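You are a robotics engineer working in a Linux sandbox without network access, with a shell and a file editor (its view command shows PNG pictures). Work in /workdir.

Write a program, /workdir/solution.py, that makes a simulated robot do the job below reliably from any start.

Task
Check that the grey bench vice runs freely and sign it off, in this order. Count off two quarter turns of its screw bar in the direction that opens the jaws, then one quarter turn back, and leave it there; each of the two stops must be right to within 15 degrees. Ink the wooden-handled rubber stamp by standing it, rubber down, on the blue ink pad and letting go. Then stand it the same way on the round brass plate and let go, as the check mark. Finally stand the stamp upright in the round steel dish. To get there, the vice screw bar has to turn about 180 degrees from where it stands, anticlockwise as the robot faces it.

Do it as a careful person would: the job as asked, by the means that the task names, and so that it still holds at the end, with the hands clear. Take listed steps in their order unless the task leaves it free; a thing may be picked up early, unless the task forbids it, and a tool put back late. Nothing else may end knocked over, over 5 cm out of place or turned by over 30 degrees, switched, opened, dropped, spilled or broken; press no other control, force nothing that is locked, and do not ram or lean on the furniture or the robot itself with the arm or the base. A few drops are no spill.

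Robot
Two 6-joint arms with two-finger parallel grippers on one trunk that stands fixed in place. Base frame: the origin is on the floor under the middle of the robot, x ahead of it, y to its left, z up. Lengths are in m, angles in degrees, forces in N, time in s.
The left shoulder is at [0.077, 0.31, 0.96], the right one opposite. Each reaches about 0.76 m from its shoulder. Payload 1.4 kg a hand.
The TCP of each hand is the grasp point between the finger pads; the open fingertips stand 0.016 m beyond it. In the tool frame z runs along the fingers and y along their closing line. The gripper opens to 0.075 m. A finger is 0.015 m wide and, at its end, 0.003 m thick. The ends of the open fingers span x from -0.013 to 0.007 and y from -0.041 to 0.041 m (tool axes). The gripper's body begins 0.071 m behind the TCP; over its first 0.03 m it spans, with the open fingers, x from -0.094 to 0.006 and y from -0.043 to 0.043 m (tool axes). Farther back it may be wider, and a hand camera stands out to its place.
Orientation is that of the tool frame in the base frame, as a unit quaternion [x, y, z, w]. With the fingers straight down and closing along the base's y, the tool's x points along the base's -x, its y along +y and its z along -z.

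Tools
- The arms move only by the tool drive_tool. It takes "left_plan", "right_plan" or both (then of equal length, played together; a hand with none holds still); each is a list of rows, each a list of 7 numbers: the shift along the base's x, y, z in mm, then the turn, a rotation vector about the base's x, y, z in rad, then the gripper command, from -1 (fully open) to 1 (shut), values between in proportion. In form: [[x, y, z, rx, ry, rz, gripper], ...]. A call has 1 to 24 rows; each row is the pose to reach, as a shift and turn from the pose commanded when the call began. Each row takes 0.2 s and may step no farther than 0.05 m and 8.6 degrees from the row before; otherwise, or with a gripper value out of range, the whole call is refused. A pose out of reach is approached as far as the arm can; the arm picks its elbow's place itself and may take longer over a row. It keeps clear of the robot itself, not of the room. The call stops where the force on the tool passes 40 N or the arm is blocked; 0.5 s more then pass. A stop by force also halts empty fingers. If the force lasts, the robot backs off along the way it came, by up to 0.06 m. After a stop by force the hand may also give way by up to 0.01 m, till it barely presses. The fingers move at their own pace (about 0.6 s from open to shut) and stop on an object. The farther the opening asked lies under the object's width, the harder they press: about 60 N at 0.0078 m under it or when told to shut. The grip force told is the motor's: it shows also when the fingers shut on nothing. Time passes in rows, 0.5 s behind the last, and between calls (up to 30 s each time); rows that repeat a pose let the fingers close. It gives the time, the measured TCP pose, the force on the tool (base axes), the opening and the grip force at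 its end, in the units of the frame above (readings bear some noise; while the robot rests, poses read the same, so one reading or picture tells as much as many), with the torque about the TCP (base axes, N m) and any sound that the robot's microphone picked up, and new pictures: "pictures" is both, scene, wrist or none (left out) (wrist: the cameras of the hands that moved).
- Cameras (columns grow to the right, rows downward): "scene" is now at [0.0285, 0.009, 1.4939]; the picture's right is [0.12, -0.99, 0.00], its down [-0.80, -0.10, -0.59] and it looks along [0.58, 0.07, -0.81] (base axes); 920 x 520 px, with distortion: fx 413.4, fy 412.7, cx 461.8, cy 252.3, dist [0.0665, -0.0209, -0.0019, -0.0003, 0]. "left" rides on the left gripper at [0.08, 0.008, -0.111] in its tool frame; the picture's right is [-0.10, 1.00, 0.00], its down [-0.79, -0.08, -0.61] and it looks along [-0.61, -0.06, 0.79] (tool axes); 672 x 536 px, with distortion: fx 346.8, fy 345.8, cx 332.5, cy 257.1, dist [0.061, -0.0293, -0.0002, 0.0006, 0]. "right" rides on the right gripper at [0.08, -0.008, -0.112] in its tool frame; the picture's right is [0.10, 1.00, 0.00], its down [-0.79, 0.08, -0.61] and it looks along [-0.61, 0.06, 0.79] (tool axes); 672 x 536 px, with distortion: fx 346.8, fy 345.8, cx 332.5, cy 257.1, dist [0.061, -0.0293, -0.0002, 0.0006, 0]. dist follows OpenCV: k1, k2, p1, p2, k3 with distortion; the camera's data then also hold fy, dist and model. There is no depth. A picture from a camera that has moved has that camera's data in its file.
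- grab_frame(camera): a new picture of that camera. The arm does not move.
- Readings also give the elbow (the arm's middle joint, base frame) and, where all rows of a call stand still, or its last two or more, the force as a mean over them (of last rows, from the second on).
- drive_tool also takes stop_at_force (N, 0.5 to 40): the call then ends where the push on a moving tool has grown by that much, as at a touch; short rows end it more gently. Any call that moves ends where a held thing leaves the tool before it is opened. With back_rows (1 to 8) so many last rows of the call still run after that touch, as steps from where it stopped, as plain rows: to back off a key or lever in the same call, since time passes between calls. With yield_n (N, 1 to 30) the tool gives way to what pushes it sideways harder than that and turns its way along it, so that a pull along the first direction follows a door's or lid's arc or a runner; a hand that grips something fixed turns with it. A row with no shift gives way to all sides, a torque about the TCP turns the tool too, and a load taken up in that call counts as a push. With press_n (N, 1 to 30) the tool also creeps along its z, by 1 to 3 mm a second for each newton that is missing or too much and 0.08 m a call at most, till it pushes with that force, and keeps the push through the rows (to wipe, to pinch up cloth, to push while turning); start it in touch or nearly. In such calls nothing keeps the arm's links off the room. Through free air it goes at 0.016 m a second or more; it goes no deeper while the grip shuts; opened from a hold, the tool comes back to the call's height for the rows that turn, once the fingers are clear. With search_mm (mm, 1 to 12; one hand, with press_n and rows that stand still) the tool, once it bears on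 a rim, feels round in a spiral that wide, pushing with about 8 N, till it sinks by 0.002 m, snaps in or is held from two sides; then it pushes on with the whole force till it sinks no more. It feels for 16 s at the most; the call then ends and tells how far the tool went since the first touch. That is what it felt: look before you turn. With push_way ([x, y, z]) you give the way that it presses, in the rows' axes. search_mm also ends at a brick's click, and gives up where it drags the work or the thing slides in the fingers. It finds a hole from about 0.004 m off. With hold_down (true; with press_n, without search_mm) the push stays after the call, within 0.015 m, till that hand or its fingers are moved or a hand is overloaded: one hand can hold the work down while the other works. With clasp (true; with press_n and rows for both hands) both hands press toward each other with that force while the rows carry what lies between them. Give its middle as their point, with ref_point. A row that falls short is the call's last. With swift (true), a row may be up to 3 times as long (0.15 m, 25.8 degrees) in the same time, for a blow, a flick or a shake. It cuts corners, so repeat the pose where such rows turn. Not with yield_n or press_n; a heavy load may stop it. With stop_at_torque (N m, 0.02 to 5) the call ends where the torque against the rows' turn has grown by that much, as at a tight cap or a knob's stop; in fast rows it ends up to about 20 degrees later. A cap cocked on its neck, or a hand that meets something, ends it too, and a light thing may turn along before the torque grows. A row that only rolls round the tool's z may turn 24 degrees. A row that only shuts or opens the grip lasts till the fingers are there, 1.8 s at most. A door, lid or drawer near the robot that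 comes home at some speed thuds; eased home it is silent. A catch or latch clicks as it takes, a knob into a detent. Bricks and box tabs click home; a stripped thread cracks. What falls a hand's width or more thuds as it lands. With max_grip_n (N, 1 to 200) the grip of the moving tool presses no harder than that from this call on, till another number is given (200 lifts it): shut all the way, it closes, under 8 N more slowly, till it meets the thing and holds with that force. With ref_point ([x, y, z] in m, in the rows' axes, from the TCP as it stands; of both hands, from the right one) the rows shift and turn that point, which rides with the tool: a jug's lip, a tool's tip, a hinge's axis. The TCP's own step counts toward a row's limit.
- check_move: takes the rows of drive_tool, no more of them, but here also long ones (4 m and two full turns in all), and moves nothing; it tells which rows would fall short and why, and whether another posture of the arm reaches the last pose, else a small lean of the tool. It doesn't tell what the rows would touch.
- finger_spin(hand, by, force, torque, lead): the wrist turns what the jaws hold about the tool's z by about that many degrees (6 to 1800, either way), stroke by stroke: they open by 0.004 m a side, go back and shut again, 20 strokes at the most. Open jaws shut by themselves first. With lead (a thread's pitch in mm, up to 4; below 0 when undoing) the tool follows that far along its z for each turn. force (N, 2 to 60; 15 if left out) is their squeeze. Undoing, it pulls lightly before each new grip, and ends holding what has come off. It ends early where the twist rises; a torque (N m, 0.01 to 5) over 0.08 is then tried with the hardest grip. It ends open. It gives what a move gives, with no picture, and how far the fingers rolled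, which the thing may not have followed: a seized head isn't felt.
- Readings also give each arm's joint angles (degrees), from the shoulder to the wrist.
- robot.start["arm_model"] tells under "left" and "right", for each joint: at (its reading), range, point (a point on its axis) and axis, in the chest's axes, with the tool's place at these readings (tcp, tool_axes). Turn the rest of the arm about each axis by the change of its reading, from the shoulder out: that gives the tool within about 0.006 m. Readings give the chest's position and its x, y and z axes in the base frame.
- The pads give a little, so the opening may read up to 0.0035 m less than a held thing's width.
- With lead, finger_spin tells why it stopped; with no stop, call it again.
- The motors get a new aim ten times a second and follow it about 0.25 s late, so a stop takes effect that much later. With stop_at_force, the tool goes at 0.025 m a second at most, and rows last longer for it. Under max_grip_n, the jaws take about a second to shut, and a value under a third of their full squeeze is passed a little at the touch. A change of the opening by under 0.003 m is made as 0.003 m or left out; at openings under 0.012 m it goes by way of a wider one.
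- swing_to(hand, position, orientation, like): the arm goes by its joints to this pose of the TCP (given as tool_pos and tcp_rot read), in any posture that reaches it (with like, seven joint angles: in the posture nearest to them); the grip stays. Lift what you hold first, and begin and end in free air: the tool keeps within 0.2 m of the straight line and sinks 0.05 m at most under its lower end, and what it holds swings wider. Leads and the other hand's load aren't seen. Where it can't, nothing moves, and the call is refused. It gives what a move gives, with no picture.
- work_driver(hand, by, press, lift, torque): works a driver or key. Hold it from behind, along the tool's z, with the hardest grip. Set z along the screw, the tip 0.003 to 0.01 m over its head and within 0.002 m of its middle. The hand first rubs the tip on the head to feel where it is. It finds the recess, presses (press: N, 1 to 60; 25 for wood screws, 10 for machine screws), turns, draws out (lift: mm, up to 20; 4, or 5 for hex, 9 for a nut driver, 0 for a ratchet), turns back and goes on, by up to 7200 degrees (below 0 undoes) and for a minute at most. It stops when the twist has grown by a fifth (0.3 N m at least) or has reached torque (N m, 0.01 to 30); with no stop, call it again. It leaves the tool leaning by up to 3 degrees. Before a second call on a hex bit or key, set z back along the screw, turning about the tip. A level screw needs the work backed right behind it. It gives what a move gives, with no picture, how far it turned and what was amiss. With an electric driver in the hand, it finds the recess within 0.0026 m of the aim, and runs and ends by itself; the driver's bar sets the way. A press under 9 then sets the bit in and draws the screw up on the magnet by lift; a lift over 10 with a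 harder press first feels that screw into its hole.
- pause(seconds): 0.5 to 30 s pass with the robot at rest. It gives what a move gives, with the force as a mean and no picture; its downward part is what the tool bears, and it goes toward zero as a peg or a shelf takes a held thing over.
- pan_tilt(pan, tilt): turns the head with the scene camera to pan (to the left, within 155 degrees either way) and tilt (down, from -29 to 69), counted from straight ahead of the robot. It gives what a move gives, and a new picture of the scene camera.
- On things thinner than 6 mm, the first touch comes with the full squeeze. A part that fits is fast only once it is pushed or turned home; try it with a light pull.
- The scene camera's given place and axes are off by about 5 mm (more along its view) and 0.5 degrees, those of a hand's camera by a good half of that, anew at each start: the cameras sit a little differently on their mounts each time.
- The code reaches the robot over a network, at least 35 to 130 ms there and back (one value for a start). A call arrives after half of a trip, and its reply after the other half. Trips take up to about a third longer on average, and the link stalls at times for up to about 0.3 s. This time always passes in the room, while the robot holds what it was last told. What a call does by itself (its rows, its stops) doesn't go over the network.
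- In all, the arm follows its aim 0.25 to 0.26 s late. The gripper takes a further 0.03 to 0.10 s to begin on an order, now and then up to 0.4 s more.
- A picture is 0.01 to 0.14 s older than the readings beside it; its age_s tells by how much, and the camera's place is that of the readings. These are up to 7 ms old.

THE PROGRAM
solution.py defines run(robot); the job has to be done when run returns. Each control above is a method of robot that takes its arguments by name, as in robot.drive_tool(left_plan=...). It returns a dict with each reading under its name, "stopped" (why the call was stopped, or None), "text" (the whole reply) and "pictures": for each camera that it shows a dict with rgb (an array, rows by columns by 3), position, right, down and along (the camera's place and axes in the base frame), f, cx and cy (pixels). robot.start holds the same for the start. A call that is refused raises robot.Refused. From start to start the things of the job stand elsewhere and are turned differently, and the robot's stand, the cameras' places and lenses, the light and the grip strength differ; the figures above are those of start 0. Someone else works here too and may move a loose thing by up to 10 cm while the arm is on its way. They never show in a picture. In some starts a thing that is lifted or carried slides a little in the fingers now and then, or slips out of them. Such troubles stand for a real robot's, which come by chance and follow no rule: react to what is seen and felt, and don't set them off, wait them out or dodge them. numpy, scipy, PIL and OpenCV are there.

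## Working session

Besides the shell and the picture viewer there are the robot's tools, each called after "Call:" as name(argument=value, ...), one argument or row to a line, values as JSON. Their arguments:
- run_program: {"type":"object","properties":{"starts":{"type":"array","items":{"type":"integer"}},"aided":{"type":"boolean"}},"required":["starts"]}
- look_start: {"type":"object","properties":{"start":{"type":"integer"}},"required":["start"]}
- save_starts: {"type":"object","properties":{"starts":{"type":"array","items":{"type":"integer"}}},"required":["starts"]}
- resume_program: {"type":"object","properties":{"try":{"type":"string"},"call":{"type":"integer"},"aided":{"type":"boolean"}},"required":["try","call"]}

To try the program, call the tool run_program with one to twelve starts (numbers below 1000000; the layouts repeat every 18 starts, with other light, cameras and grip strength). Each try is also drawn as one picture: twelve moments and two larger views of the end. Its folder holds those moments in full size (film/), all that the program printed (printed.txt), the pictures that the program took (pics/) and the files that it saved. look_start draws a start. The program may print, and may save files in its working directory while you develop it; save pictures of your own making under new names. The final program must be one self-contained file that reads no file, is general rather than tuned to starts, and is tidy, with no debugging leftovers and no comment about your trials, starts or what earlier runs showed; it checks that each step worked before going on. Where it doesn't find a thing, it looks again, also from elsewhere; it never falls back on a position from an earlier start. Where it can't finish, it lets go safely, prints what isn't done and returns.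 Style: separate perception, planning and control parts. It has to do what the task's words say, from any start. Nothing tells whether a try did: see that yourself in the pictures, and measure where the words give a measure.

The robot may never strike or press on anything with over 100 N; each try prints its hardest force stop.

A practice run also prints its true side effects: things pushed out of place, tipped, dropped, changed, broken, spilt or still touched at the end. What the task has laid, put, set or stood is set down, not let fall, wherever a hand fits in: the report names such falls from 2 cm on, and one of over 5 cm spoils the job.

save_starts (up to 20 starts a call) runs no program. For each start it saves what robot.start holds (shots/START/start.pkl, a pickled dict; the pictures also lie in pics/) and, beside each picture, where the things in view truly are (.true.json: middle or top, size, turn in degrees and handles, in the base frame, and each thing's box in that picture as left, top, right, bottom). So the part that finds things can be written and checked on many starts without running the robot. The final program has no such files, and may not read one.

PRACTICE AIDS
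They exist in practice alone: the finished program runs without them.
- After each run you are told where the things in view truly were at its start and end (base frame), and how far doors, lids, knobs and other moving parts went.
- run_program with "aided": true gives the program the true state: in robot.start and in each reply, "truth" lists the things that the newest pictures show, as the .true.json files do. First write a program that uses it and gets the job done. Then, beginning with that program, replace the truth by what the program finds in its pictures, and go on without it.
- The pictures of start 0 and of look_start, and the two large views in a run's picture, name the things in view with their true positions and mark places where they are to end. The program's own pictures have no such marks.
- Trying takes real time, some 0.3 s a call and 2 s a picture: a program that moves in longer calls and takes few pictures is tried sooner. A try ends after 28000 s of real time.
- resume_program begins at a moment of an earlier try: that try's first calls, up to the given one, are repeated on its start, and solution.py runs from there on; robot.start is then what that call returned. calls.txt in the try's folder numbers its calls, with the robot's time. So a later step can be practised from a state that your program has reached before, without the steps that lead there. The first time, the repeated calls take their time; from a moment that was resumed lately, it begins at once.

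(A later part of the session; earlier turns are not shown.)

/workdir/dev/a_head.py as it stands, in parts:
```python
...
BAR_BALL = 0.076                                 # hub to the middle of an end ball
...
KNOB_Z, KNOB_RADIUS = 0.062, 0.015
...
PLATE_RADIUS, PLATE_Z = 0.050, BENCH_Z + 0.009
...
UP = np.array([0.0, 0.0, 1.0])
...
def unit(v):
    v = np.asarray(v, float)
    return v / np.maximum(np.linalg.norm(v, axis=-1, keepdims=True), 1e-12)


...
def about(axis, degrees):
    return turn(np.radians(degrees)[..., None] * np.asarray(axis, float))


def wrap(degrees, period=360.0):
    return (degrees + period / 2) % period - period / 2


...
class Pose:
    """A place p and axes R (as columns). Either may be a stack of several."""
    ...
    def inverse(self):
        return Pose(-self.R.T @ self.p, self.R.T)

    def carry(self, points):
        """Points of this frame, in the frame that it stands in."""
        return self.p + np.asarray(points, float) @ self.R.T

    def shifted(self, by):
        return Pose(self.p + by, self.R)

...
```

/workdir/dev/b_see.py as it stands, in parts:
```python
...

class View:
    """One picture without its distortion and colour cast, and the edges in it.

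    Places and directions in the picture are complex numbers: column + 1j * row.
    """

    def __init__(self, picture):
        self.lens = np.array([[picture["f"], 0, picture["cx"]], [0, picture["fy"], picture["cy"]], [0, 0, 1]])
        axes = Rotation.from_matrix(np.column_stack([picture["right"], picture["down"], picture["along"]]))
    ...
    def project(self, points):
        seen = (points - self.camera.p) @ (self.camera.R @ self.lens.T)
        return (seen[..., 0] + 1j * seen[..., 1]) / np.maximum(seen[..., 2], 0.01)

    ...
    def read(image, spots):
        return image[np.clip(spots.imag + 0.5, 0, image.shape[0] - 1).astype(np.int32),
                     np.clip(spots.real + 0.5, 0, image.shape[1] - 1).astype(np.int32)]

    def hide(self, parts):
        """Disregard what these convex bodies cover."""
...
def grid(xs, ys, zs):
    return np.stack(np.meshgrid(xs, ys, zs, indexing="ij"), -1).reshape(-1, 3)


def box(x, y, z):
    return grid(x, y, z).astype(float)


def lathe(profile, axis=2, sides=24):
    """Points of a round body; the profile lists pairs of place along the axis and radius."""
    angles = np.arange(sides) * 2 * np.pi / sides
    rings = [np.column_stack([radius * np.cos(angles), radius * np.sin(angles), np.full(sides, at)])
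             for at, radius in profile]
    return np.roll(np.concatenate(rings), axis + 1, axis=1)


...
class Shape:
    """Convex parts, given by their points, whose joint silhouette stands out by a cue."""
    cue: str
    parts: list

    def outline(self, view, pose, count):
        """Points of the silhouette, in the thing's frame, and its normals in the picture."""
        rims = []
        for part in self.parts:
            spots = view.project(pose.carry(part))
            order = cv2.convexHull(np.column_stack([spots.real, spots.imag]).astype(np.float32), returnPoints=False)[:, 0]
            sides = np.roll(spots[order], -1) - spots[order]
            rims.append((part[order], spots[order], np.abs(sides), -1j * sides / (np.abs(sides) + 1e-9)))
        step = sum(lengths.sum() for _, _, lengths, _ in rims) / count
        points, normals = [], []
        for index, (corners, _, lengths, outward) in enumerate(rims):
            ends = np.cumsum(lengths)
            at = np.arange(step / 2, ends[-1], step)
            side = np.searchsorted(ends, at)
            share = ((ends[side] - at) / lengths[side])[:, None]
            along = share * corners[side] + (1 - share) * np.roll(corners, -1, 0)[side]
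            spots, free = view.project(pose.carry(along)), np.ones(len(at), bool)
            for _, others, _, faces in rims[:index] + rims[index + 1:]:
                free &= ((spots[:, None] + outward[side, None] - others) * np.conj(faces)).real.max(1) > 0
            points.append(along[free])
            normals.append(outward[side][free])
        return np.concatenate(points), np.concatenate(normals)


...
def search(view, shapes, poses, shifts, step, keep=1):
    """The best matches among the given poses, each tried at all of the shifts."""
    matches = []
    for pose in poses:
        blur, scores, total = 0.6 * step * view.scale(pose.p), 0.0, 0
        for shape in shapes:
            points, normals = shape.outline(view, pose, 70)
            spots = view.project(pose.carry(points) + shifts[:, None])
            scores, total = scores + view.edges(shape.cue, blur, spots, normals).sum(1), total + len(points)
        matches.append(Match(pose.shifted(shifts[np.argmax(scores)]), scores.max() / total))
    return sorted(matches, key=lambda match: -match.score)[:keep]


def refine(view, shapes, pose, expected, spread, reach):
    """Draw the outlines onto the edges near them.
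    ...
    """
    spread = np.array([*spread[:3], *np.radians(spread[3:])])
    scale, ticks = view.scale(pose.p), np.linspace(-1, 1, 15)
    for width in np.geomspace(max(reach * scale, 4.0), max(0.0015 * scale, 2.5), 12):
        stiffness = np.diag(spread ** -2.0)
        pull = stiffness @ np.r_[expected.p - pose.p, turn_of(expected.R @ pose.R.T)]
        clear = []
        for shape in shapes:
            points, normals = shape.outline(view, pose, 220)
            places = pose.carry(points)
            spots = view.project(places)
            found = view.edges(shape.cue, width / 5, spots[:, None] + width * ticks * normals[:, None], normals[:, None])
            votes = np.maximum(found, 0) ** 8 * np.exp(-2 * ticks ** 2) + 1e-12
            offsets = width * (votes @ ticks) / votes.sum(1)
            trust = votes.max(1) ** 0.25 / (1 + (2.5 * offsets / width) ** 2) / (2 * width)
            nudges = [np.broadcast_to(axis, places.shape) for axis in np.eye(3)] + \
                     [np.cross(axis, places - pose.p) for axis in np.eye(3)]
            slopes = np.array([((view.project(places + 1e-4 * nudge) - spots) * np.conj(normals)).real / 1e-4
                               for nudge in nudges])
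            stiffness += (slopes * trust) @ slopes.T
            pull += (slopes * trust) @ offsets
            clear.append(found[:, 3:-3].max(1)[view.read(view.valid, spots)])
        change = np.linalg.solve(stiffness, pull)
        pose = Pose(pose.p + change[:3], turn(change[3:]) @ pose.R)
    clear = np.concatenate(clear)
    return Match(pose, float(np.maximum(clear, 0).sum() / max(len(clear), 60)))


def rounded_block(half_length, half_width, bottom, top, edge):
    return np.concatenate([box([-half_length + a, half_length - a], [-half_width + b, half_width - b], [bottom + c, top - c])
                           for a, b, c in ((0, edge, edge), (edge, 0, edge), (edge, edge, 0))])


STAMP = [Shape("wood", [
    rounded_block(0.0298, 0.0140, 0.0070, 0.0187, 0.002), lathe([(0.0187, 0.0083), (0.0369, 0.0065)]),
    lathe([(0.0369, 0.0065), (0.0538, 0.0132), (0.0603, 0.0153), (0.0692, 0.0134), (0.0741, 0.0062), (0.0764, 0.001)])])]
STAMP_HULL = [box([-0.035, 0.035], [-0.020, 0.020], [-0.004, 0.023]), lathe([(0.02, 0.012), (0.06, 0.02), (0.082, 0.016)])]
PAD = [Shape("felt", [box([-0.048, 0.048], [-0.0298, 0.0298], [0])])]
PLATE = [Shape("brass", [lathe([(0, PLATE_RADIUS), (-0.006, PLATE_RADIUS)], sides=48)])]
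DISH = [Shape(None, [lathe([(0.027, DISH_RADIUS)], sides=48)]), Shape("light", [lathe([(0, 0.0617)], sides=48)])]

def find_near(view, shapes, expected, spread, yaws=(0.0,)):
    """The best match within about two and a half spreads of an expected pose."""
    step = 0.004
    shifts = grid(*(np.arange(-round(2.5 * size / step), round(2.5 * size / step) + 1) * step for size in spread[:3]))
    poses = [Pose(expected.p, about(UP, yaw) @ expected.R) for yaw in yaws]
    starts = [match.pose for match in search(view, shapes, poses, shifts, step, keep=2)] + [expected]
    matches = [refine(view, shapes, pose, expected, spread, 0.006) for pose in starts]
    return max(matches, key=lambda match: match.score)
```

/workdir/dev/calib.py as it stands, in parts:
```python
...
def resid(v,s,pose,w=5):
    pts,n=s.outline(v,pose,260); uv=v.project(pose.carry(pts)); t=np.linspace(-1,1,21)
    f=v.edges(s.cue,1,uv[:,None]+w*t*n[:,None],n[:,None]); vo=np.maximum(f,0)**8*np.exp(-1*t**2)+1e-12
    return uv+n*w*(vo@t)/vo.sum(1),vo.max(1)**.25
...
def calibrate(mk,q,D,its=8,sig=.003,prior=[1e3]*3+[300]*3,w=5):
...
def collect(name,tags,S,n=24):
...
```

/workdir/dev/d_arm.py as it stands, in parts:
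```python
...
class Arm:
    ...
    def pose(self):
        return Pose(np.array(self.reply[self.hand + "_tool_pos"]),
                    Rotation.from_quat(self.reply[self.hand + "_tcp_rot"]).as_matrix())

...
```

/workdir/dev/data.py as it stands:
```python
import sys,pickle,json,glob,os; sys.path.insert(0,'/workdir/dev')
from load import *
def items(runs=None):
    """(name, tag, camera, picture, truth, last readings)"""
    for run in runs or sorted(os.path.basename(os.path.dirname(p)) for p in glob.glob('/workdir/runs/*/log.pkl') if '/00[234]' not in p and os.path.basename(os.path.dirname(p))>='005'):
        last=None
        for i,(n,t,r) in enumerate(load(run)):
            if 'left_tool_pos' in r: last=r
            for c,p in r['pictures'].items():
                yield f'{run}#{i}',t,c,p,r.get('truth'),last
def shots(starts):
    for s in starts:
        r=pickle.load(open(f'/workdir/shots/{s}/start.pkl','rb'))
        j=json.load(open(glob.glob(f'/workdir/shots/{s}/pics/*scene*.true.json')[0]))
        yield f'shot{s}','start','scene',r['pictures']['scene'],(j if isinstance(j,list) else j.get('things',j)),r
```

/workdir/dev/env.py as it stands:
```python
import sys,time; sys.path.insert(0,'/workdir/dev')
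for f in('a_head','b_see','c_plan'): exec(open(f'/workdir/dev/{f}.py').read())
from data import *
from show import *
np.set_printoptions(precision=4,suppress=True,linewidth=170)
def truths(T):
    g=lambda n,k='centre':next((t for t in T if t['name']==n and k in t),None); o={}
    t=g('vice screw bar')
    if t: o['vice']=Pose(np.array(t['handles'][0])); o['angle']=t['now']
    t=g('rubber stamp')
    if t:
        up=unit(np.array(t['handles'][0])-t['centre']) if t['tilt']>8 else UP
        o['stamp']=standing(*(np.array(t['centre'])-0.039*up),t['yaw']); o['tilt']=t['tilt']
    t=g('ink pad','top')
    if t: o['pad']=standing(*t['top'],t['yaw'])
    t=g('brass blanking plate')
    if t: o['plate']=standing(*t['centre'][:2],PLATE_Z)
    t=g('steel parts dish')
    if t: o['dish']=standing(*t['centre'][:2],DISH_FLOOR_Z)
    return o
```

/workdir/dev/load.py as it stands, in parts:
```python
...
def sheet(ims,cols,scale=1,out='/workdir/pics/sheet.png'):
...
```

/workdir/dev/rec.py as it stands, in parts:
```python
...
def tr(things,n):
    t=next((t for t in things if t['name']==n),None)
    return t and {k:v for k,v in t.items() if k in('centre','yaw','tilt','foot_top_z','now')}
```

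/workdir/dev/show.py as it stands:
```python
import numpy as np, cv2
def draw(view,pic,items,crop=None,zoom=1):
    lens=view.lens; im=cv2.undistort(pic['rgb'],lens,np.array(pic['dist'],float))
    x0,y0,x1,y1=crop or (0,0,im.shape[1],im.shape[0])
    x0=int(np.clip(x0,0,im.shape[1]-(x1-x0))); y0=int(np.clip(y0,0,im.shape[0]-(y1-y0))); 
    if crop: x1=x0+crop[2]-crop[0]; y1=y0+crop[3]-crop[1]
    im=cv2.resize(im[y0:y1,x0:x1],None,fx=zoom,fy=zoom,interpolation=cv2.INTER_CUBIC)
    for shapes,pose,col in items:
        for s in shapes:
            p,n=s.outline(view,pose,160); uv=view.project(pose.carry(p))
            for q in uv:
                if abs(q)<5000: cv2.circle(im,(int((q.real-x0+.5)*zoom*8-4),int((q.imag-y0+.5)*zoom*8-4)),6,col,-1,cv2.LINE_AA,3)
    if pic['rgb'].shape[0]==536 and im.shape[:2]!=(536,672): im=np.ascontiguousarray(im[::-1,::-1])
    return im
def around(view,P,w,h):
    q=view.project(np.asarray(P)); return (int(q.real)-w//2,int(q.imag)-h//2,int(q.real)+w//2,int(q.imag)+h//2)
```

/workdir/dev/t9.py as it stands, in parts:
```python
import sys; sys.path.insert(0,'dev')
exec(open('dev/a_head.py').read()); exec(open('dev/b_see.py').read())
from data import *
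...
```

View /workdir/pics/sheet.png

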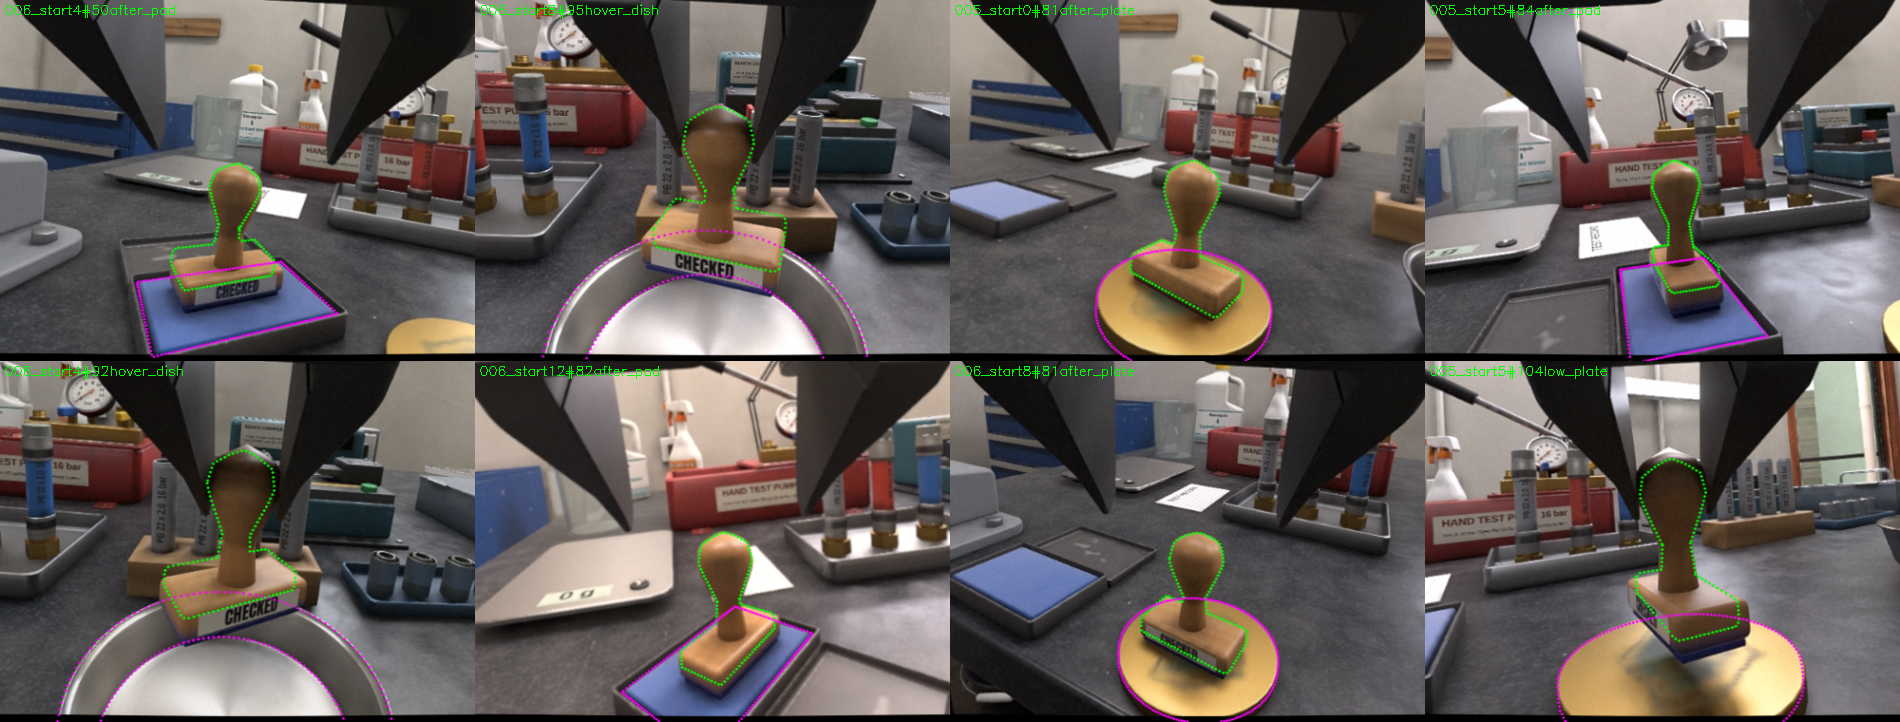

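```bash
cd /workdir && python3 - <<'E'
s=open('dev/b_see.py').read()
s=s.replace('''    """Convex parts, given by their points, whose joint silhouette stands out by a cue."""
    cue: str
    parts: list
''','''    """Convex parts, given by their points, whose joint silhouette stands out by a cue.

    Only the stretches of the silhouette between the two heights count.
    """
    cue: str
    parts: list
    heights: tuple = (-np.inf, np.inf)
''')
s=s.replace("spots, free = view.project(pose.carry(along)), np.ones(len(at), bool)","spots = view.project(pose.carry(along))\n            free = (along[:, 2] > self.heights[0]) & (along[:, 2] < self.heights[1])")
open('dev/b_see.py','w').write(s)
E
cat > dev/t11.py <<'E'
exec(open('dev/calib.py').read())
def mk(q):
    hl,hw,b,t,r0,r1,z1,r2,z3,r4,z4,r5,hl2,hw2=q
    P=[rounded_block(hl, hw, 0.004, t, .002), lathe([(t, r0), (z1, r1)]), lathe([(z1, r1), (0.0538, r2), (z3, .0153), (z4, r4), (0.0741, r5), (0.0764, 0.001)])]
    return [Shape("wood",P,(0.009,1)),Shape("light",[rounded_block(hl2,hw2,b,t,.002)],(-1,b+.0025))]
q=[.0298,.014,.004,.0187,.0083,.0065,.0369,.0132,.0603,.0134,.0692,.0062,.0298,.0145]
D=collect('stamp',('after_pad','low_pad','after_plate','low_dish','after_','low_'),mk(q),40)
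q=calibrate(mk,q,D,8); q=calibrate(mk,q,D,6)
ims=[(d[4],draw(d[0],d[1],[(mk(q),d[3],(0,255,0))],around(d[0],d[3].p+.036*UP,190,230),1.6)) for d in D[::2][:18]]
sheet(ims,6,1)
E
python3 dev/t11.py
```

```text
0.8 [30.4 14.4  3.9 17.5  8.4  6.7 35.9 13.6 59.6 13.8 69.   6.9 30.  14.8]
0.8 [30.4 14.5  4.  17.4  8.4  6.7 35.8 13.6 59.5 13.7 69.   6.7 30.  14.9]
```

View /workdir/pics/sheet.png

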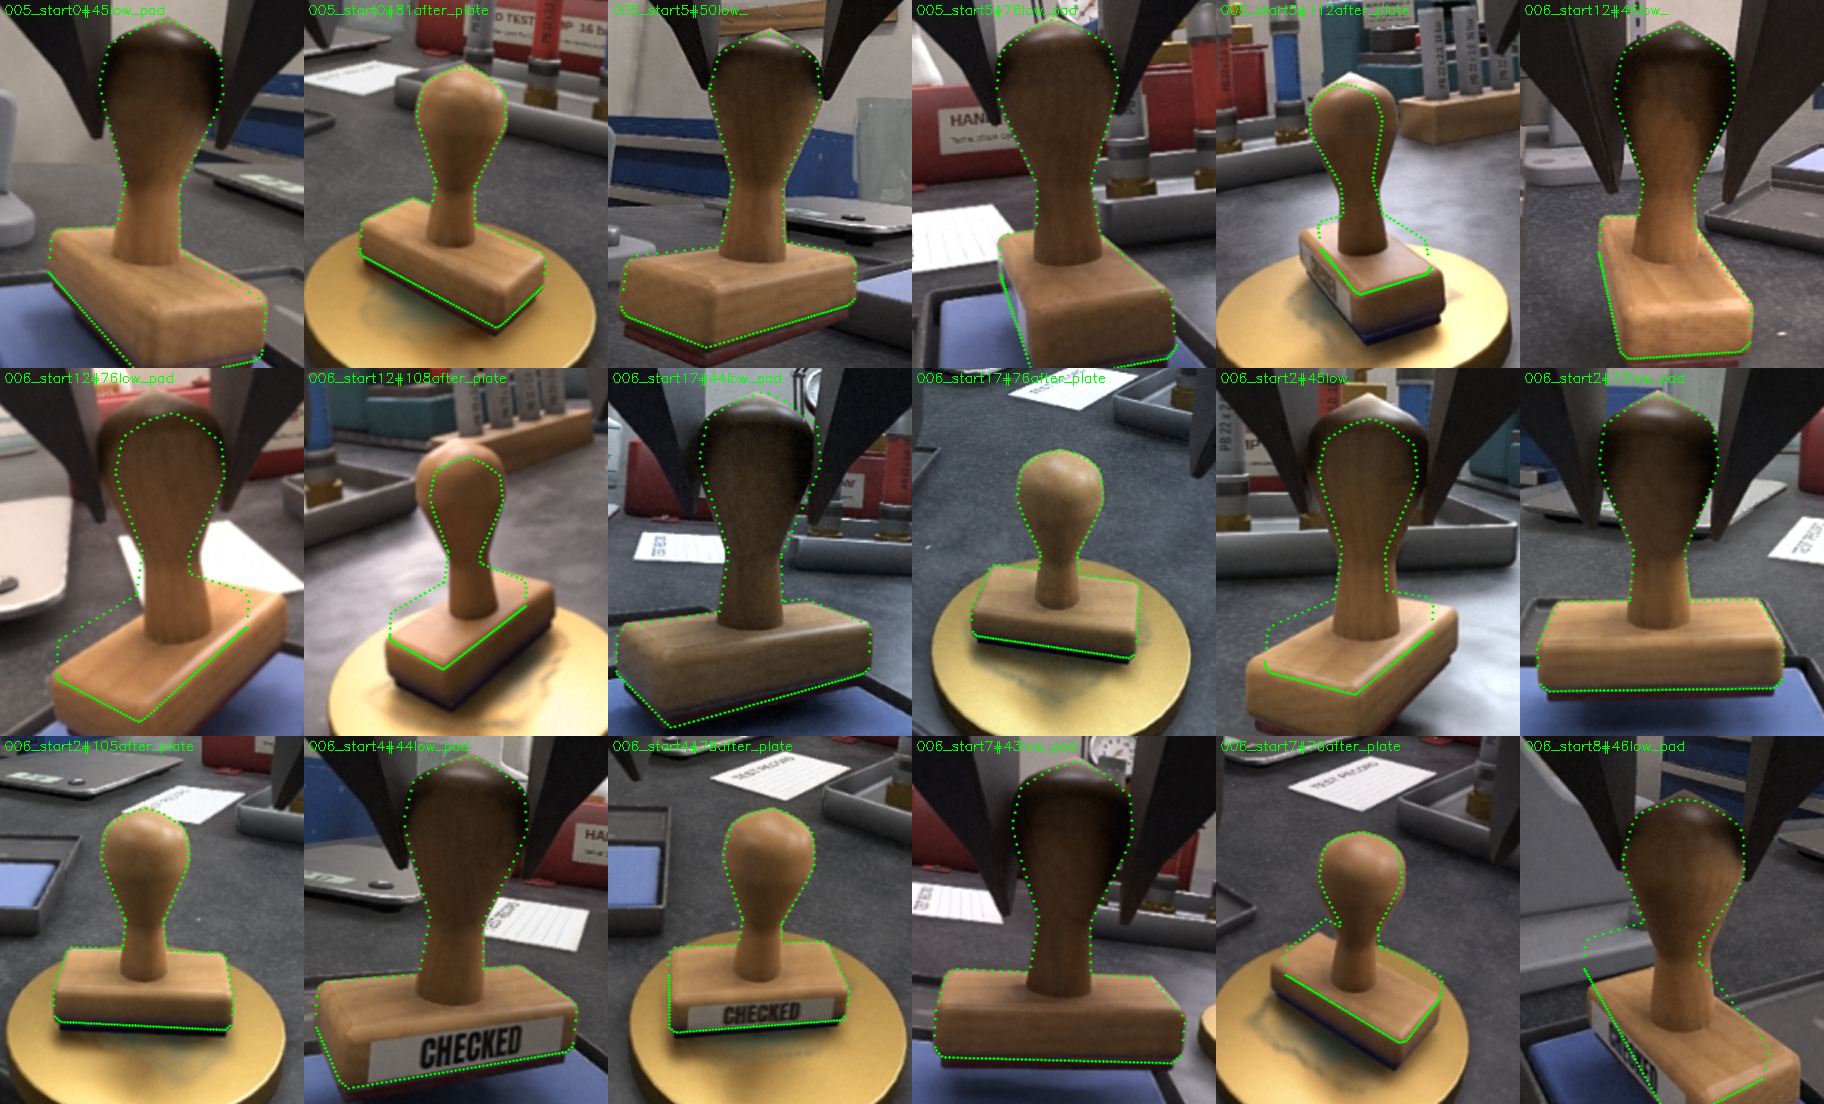

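```bash
cd /workdir && python3 - <<'E'
s=open('dev/b_see.py').read()
s=s.replace("def outline(self, view, pose, count):","def outline(self, view, pose, step):")
s=s.replace('"""Points of the silhouette, in the thing\'s frame, and its normals in the picture."""','"""Points of the silhouette, step pixels apart, in the thing\'s frame; and their normals."""')
s=s.replace("        step = sum(lengths.sum() for _, _, lengths, _ in rims) / count\n","")
s=s.replace("points, normals = shape.outline(view, pose, 70)","points, normals = shape.outline(view, pose, 2 * blur)")
s=s.replace("points, normals = shape.outline(view, pose, 220)","points, normals = shape.outline(view, pose, max(0.0015 * scale, 1.5))")
s=s.replace("max(len(clear), 60)","max(len(clear), 50)")
i=s.index('STAMP = [Shape'); j=s.index('STAMP_HULL')
s=s[:i]+'''STAMP_PARTS = [
    rounded_block(0.0302, 0.0147, 0.004, 0.0174, 0.002), lathe([(0.0174, 0.0084), (0.0358, 0.0067)]),
    lathe([(0.0358, 0.0067), (0.0538, 0.0136), (0.0595, 0.0153), (0.0690, 0.0137), (0.0741, 0.0067), (0.0764, 0.001)])]
STAMP = [Shape("wood", STAMP_PARTS, (0.009, 1)), Shape("light", STAMP_PARTS, (-1, 0.0065))]
'''+s[j:]
open('dev/b_see.py','w').write(s)
E
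sed -i 's/s.outline(view,pose,160)/s.outline(view,pose,5\/zoom)/' dev/show.py; sed -i 's/s.outline(v,pose,260)/s.outline(v,pose,2.5)/' dev/calib.py
python3 dev/t10.py low,after,hover > /tmp/o.txt; tail -9 /tmp/o.txt
```

```text
hover_pad [ 3.  -1.4 -3.1] [1.6 3.  1.1]
low_pad [ 2.8 -1.8 -2.4] [1.9 1.8 1.3]
after_pad [ 3.9 -1.  -3.1] [2.6 0.6 1.3]
hover_plate [-0.   1.   0.1] [3.4 1.5 0.9]
low_plate [ 4.2  0.5 -0.3] [8.6 1.2 2.6]
after_plate [0.  0.4 1.6] [8.4 1.9 2.6]
hover_dish [ 1.1  0.7 -2.6] [4.9 2.8 0.6]
low_dish [ 4.6  0.2 -2.5] [7.6 1.4 1.1]
after_dish [ 0.9 -0.3 -0.7] [8.3 0.3 1.8]
```

View /workdir/pics/sheet.png

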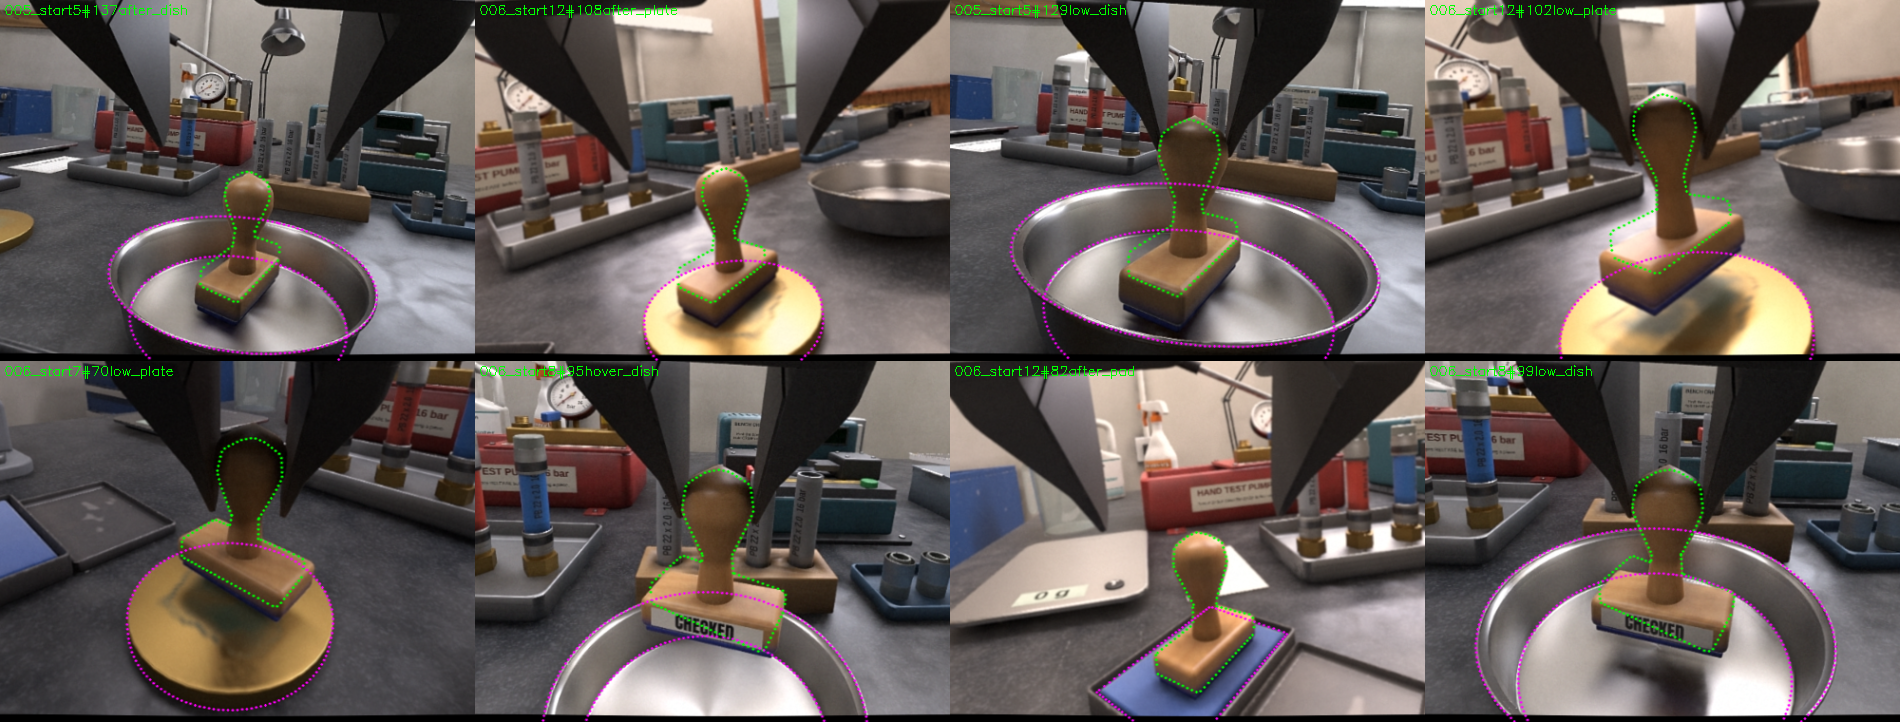

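```bash
cd /workdir && python3 - <<'E'
s=open('dev/b_see.py').read()
s=s.replace('''STAMP = [Shape("wood", STAMP_PARTS, (0.009, 1)), Shape("light", STAMP_PARTS, (-1, 0.0065))]''',
'''STAMP = [Shape("wood", STAMP_PARTS), Shape("light", STAMP_PARTS, (-1, 0.0065)),
         Shape(None, [box([-0.0295, 0.0295], [-0.014, 0.014], [0.0167]), *STAMP_PARTS[1:]])]''')
i=s.index('def find_near')
s=s[:i]+'''def find_near(view, shapes, expected, spread, yaws=(0.0,)):
    """The best match within about two and a half spreads of an expected pose."""
    step, ray = 0.003, unit(expected.p - view.camera.p)
    across = np.arange(-2.5 * spread[0], 2.5 * spread[0] + step / 2, step)
    sideways = unit(np.cross(ray, UP))
    shifts = grid(across, across, [0]) @ np.array([sideways, np.cross(ray, sideways), ray])
    poses = [Pose(expected.p + depth * spread[0] * ray, about(UP, yaw) @ expected.R)
             for yaw in yaws for depth in (-2, -1, 0, 1, 2)]
    matches = [refine(view, shapes, match.pose, expected, spread, 0.005)
               for match in search(view, shapes, poses, shifts, step, keep=5)]
    return max(matches, key=lambda match: match.score - 0.01 * np.sum(((match.pose.p - expected.p) / spread[:3]) ** 2))
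'''
open('dev/b_see.py','w').write(s)
E
python3 dev/t10.py low,after,hover > /tmp/o.txt; tail -9 /tmp/o.txt; head -3 /tmp/o.txt
```

```text
hover_pad [ 3.2 -1.5 -2.9] [1.5 2.9 1.1]
low_pad [ 4.  -1.8 -2.2] [1.9 1.8 1.3]
after_pad [ 3.9 -1.  -2.9] [3.7 0.6 1.8]
hover_plate [-0.1  1.   1. ] [4.  1.5 0.6]
low_plate [0.9 0.5 1. ] [6.1 1.  1.2]
after_plate [-3.8  0.   2.9] [1.6 0.5 0.9]
hover_dish [ 0.3  0.9 -1.8] [3.  2.9 1.2]
low_dish [-0.4  0.1 -1.1] [1.3 1.3 0.8]
after_dish [-2.6 -0.2  0.4] [0.4 0.5 0.4]
005_start0#39   hover_pad   right  sc 0.63 0.76 off [-3.  0.  8.] relerr [ 1.  -3.3 -3.3] lean 0.6 1.3 dyaw 1.3 -0.4 t 0.72
005_start0#45   low_pad     right  sc 0.65 0.77 off [-4. -3.  7.] relerr [ 6.  -1.3 -2.8] lean 1.2 1.1 dyaw 1.2 0.4 t 0.77
005_start0#53   after_pad   right  sc 0.55 0.86 off [-3. -7.  9.] relerr [ 5.4 -0.8 -3. ] lean 2.7 1.6 dyaw 1.5 0.6 t 0.63
```

View /workdir/pics/sheet.png

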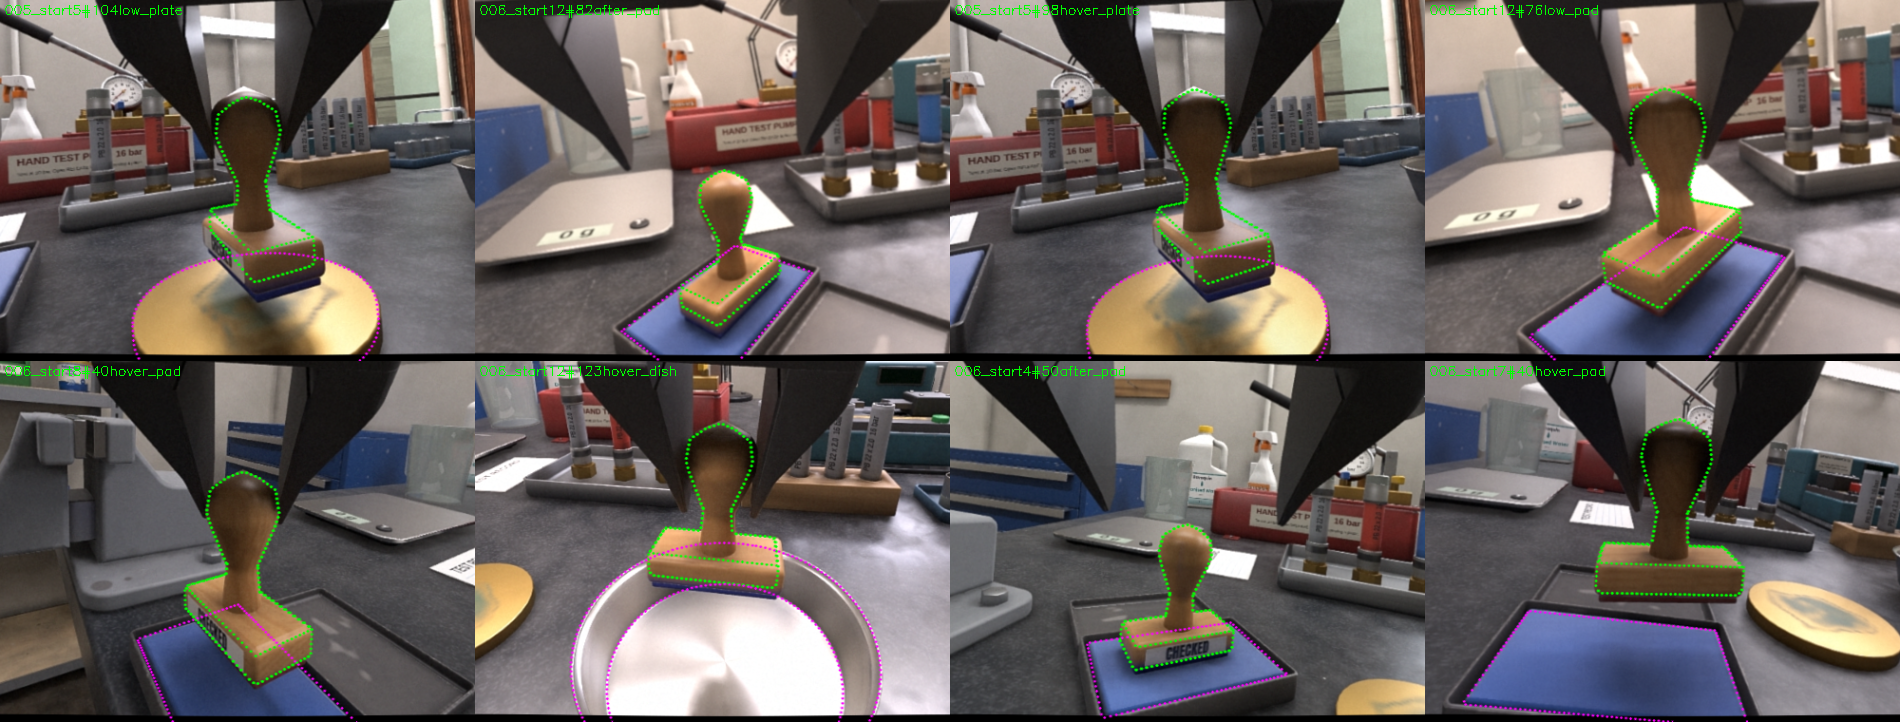

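```bash
cd /workdir && python3 - <<'E'
s=open('dev/b_see.py').read()
s=s.replace("/ (2 * width)","/ (TRUST * width)")
s=s.replace("class View:","TRUST=10\nclass View:",1)
s=s.replace("box([-0.048, 0.048], [-0.0298, 0.0298], [0])","box([-0.0492, 0.0492], [-0.0305, 0.0305], [0])")
s=s.replace("lathe([(0, PLATE_RADIUS), (-0.006, PLATE_RADIUS)], sides=48)","lathe([(0, 0.0495), (-0.006, 0.0495)], sides=48)")
s=s.replace('''def find_near(view, shapes, expected, spread, yaws=(0.0,)):
    """The best match within about two and a half spreads of an expected pose."""''','''def find_near(view, shapes, expected, spread, yaws=(0.0,), reach=0.03):
    """The best match within reach of an expected pose, as the camera sees it."""''')
s=s.replace("np.arange(-2.5 * spread[0], 2.5 * spread[0] + step / 2, step)","np.arange(-reach, reach + step / 2, step)")
open('dev/b_see.py','w').write(s)
E
cat > dev/t13.py <<'E'
exec(open('dev/env.py').read())
TRUST=float(sys.argv[1]); HS=float(sys.argv[2])
SH=dict(stamp=STAMP,pad=PAD,plate=PLATE,dish=DISH); ims=[]; E={}; rng=np.random.default_rng(0)
tool=lambda r,h:Pose(np.array(r[h+'_tool_pos']),Rotation.from_quat(r[h+'_tcp_rot']).as_matrix())
noisy=lambda P:Pose(P.p+rng.normal(0,1,3)*[.005,.005,0],about(UP,rng.normal(0,3))@P.R)
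for name,tag,c,p,T,last in items():
    if c=='scene' or not tag.startswith(('pre','around','hover','low')): continue
    v=View(p); tr=truths(T); H=tool(last,c)
    if tag=='pre':
        m=find_near(v,STAMP,noisy(tr['stamp']),(.010,.010,.008,3,3,6),(-8,0,8)); st=m.pose; s0=m.score; continue
    if tag=='around':
        m=find_near(v,STAMP,st,(.005,.005,.005,3,3,4),reach=.015); d=H.R.T@(m.pose.carry(KNOB_Z*UP)-st.carry(KNOB_Z*UP))
        held=H.inverse()@m.pose; k=held.carry(KNOB_Z*UP); E.setdefault('around-pre',[]).append(d*1000); E.setdefault('s',[]).append([s0,m.score])
        held=held.shifted([0,-k[1],0]); first=held; continue
    m=find_near(v,STAMP,H@held,(HS,HS,HS,3,3,4),reach=.015); held=H.inverse()@m.pose
    E.setdefault('held-around '+tag[:3],[]).append(1000*(held.carry(KNOB_Z*UP)-first.carry(KNOB_Z*UP))); E.setdefault('knob y '+c,[]).append(1000*held.carry(KNOB_Z*UP)[1:2])
    tg=tag.split('_')[1]
    if not tg: continue
    v.hide([m.pose.carry(q) for q in STAMP_HULL])
    f=find_near(v,SH[tg],noisy(tr[tg]),(.010,.010,.008,3,3,6),(-6,0,6) if tg=='pad' else (0,))
    rel=m.pose.p-f.pose.p; trel=tr['stamp'].p-tr[tg].p
    h=unit((tr[tg].p-v.camera.p)*[1,1,0]); e=np.array([h,np.cross(UP,h),UP])@(rel-trel)*1000; E.setdefault(tag,[]).append([*e,wrap(m.pose.yaw-f.pose.yaw-tr['stamp'].yaw+tr[tg].yaw)*(tg=='pad'),m.score,f.score])
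    ims.append((np.linalg.norm(e),name+tag,draw(v,p,[(STAMP,m.pose,(0,255,0)),(SH[tg],f.pose,(255,0,255))],(90,0,590,380))))
for k,e in E.items(): print(f'{k:16s}',np.mean(e,0).round(2),np.std(e,0).round(2),np.abs(e).max(0).round(1),np.min(e,0)[-2:].round(2))
sheet([i[1:] for i in sorted(ims,key=lambda i:-i[0])[:8]],4,0.95)
E
(python3 dev/t13.py 10 0.003 > /tmp/a.txt &  python3 dev/t13.py 30 0.003 > /tmp/b.txt; wait); cat /tmp/a.txt; echo; cat /tmp/b.txt
```

```text
around-pre       [-0.89  0.65  2.4 ] [3.52 2.34 1.15] [9.  4.2 5.2] [-3.32  0.56]
s                [0.63 0.62] [0.06 0.06] [0.7 0.7] [0.54 0.51]
held-around hov  [ 0.62 -0.23  0.14] [1.77 1.57 1.  ] [4.9 2.8 2.1] [-2.76 -1.67]
knob y right     [-0.12] [1.52] [2.8] [-2.76]
hover_pad        [ 1.22 -1.64 -0.98 -0.07  0.66  0.74] [3.04 2.91 1.81 1.08 0.03 0.08] [6.5 7.8 4.2 2.  0.7 0.8] [0.62 0.59]
held-around low  [ 0.41 -0.17  0.52] [2.27 1.41 1.46] [7.  2.7 4.7] [-2.67 -1.66]
low_pad          [ 1.21 -1.68 -0.6   0.08  0.64  0.8 ] [2.45 1.61 1.67 0.99 0.02 0.06] [4.5 4.7 3.2 1.4 0.7 0.8] [0.61 0.66]
hover_plate      [-1.66  1.12  0.38  0.    0.56  0.87] [1.42 1.23 0.63 0.   0.06 0.05] [3.3 3.  1.3 0.  0.7 0.9] [0.47 0.76]
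low_plate        [-0.55  0.48  0.68  0.    0.56  0.86] [1.35 0.9  0.62 0.   0.06 0.02] [2.8 2.2 1.9 0.  0.7 0.9] [0.46 0.82]
hover_dish       [-0.62  0.89 -1.38  0.    0.52  0.84] [4.19 2.56 0.61 0.   0.04 0.03] [9.2 4.2 2.1 0.  0.6 0.9] [0.45 0.8 ]
low_dish         [-1.    0.09 -0.82  0.    0.53  0.82] [0.77 1.24 0.48 0.   0.03 0.03] [2.  2.3 1.6 0.  0.6 0.8] [0.49 0.77]
knob y left      [-0.65] [1.25] [1.9] [-1.93]

around-pre       [-0.72  0.66  1.93] [3.05 2.41 1.5 ] [7.7 4.2 5.7] [-3.41 -1.02]
s                [0.61 0.61] [0.06 0.06] [0.7 0.7] [0.52 0.5 ]
held-around hov  [ 0.4  -0.26  0.41] [1.42 1.53 0.8 ] [3.4 2.8 2.5] [-2.8  -1.29]
knob y right     [-0.18] [1.5] [2.8] [-2.8]
hover_pad        [-0.04 -2.32 -1.38 -0.56  0.65  0.66] [3.77 4.11 2.91 2.5  0.03 0.13] [6.8 9.2 7.3 5.2 0.7 0.8] [0.62 0.46]
held-around low  [ 0.44 -0.19  0.72] [1.68 1.39 1.35] [4.1 2.7 4.7] [-2.71 -1.45]
low_pad          [ 0.05 -2.21 -0.85  0.46  0.64  0.75] [2.68 2.93 2.64 1.88 0.02 0.09] [4.3 9.1 6.8 3.5 0.7 0.9] [0.61 0.58]
hover_plate      [-3.01  1.01  0.14  0.    0.55  0.79] [1.66 1.51 2.32 0.   0.07 0.14] [5.5 3.1 5.5 0.  0.7 0.9] [0.45 0.44]
low_plate        [-1.36  0.39  0.24  0.    0.55  0.79] [1.81 0.93 1.53 0.   0.06 0.07] [3.7 2.  3.6 0.  0.7 0.9] [0.45 0.64]
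hover_dish       [-0.18  1.23 -1.1   0.    0.51  0.82] [3.45 2.73 0.94 0.   0.04 0.07] [8.1 5.  2.4 0.  0.6 0.9] [0.45 0.66]
low_dish         [-0.9   0.17 -0.67  0.    0.53  0.82] [0.95 1.16 0.82 0.   0.04 0.03] [2.2 2.  1.9 0.  0.6 0.9] [0.47 0.76]
knob y left      [-0.49] [1.2] [2.] [-1.97]
```

```bash
cd /workdir && sed -i 's/^TRUST=10$//; s/(TRUST \* width)/(10 * width)/' dev/b_see.py && python3 - <<'E'
s=open('dev/b_see.py').read()
s=s.replace("\n\n\n\nclass View","\n\n\nclass View")
s+='''

def vice_parts(q=(0.018,0.038,0.034,0.042,0.074,0.075,0.058,0.098,0.052,0.083,0.068,0.185,0.036,0.13,0.046,-0.034)):
    f,w,z1,x2,top,ww,xa,xb,zw,bw,bx0,bx1,w2,x3,z3,zb=q
    return [np.concatenate([box([f], [-w, w], [-0.022, z1]), box([x2, 0.07], [-w, w], [-0.022, top])]),
            box([xa, xb], [-ww, ww], [zw, top]),
            np.concatenate([box([0.09], [-w2, w2], [-0.03, top]), box([x3+0.04], [-w2, w2], [-0.03, z3-0.01])]),
            box([bx0, bx1], [-bw, bw], [-0.046, zb])]
BAR_PARTS = [lathe([(-0.072, 0.0045), (0.072, 0.0045)], 1, 12), lathe([(-0.014, 0.0135), (0.017, 0.0135)], 0)] + [
    lathe([(end + 0.0065 * np.sin(a), 0.0065 * np.cos(a)) for a in np.radians([-80, -50, -20, 20, 50, 80])], 1, 12) for end in (-BAR_BALL, BAR_BALL)]
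'''
open('dev/b_see.py','w').write(s)
E
cat > dev/t14.py <<'E'
exec(open('dev/env.py').read())
ims=[]
for name,tag,c,p,T,last in items(['005_start0','006_start17','006_start4']):
    if (tag=='survey' and name.endswith(('#5','#6'))) or tag=='viceview':
        v=View(p); tr=truths(T); V=tr['vice']; S=[Shape(None,BAR_PARTS)]
        if c=='scene':
            m=search(v,[Shape('light',BAR_PARTS)],[V],grid(np.arange(-.02,.021,.002),np.arange(-.02,.021,.002),[0]),.002)[0]
            ims.append((name,draw(v,p,[(S,m.pose,(255,0,255)),([Shape('light',vice_parts())],m.pose,(0,255,0))],around(v,V.p+[.06,0,0],160,134),4)))
        else:
            m=find_near(v,S,V,(.01,.01,.01,3,3,3))
            ims.append((name,draw(v,p,[(S,m.pose,(255,0,255)),([Shape('light',vice_parts())],m.pose,(0,255,0))],(0,0,640,430),1)))
        print(name,m.score,m.pose.p-V.p)
sheet(ims[::2]+ims[1::2],3,1)
E
python3 dev/t14.py
```

```text
005_start0#5 0.72217601486513 [-0.002  0.004  0.   ]
005_start0#8 0.576560141692045 [ 0.0044 -0.005   0.004 ]
006_start17#5 0.6848832165645421 [-0.006  0.006  0.   ]
006_start17#8 0.5006286208111441 [ 0.002  -0.0043 -0.0011]
006_start4#5 0.6867589164778745 [0.    0.012 0.   ]
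006_start4#8 0.4810006195864094 [ 0.0032 -0.0019  0.001 ]
```

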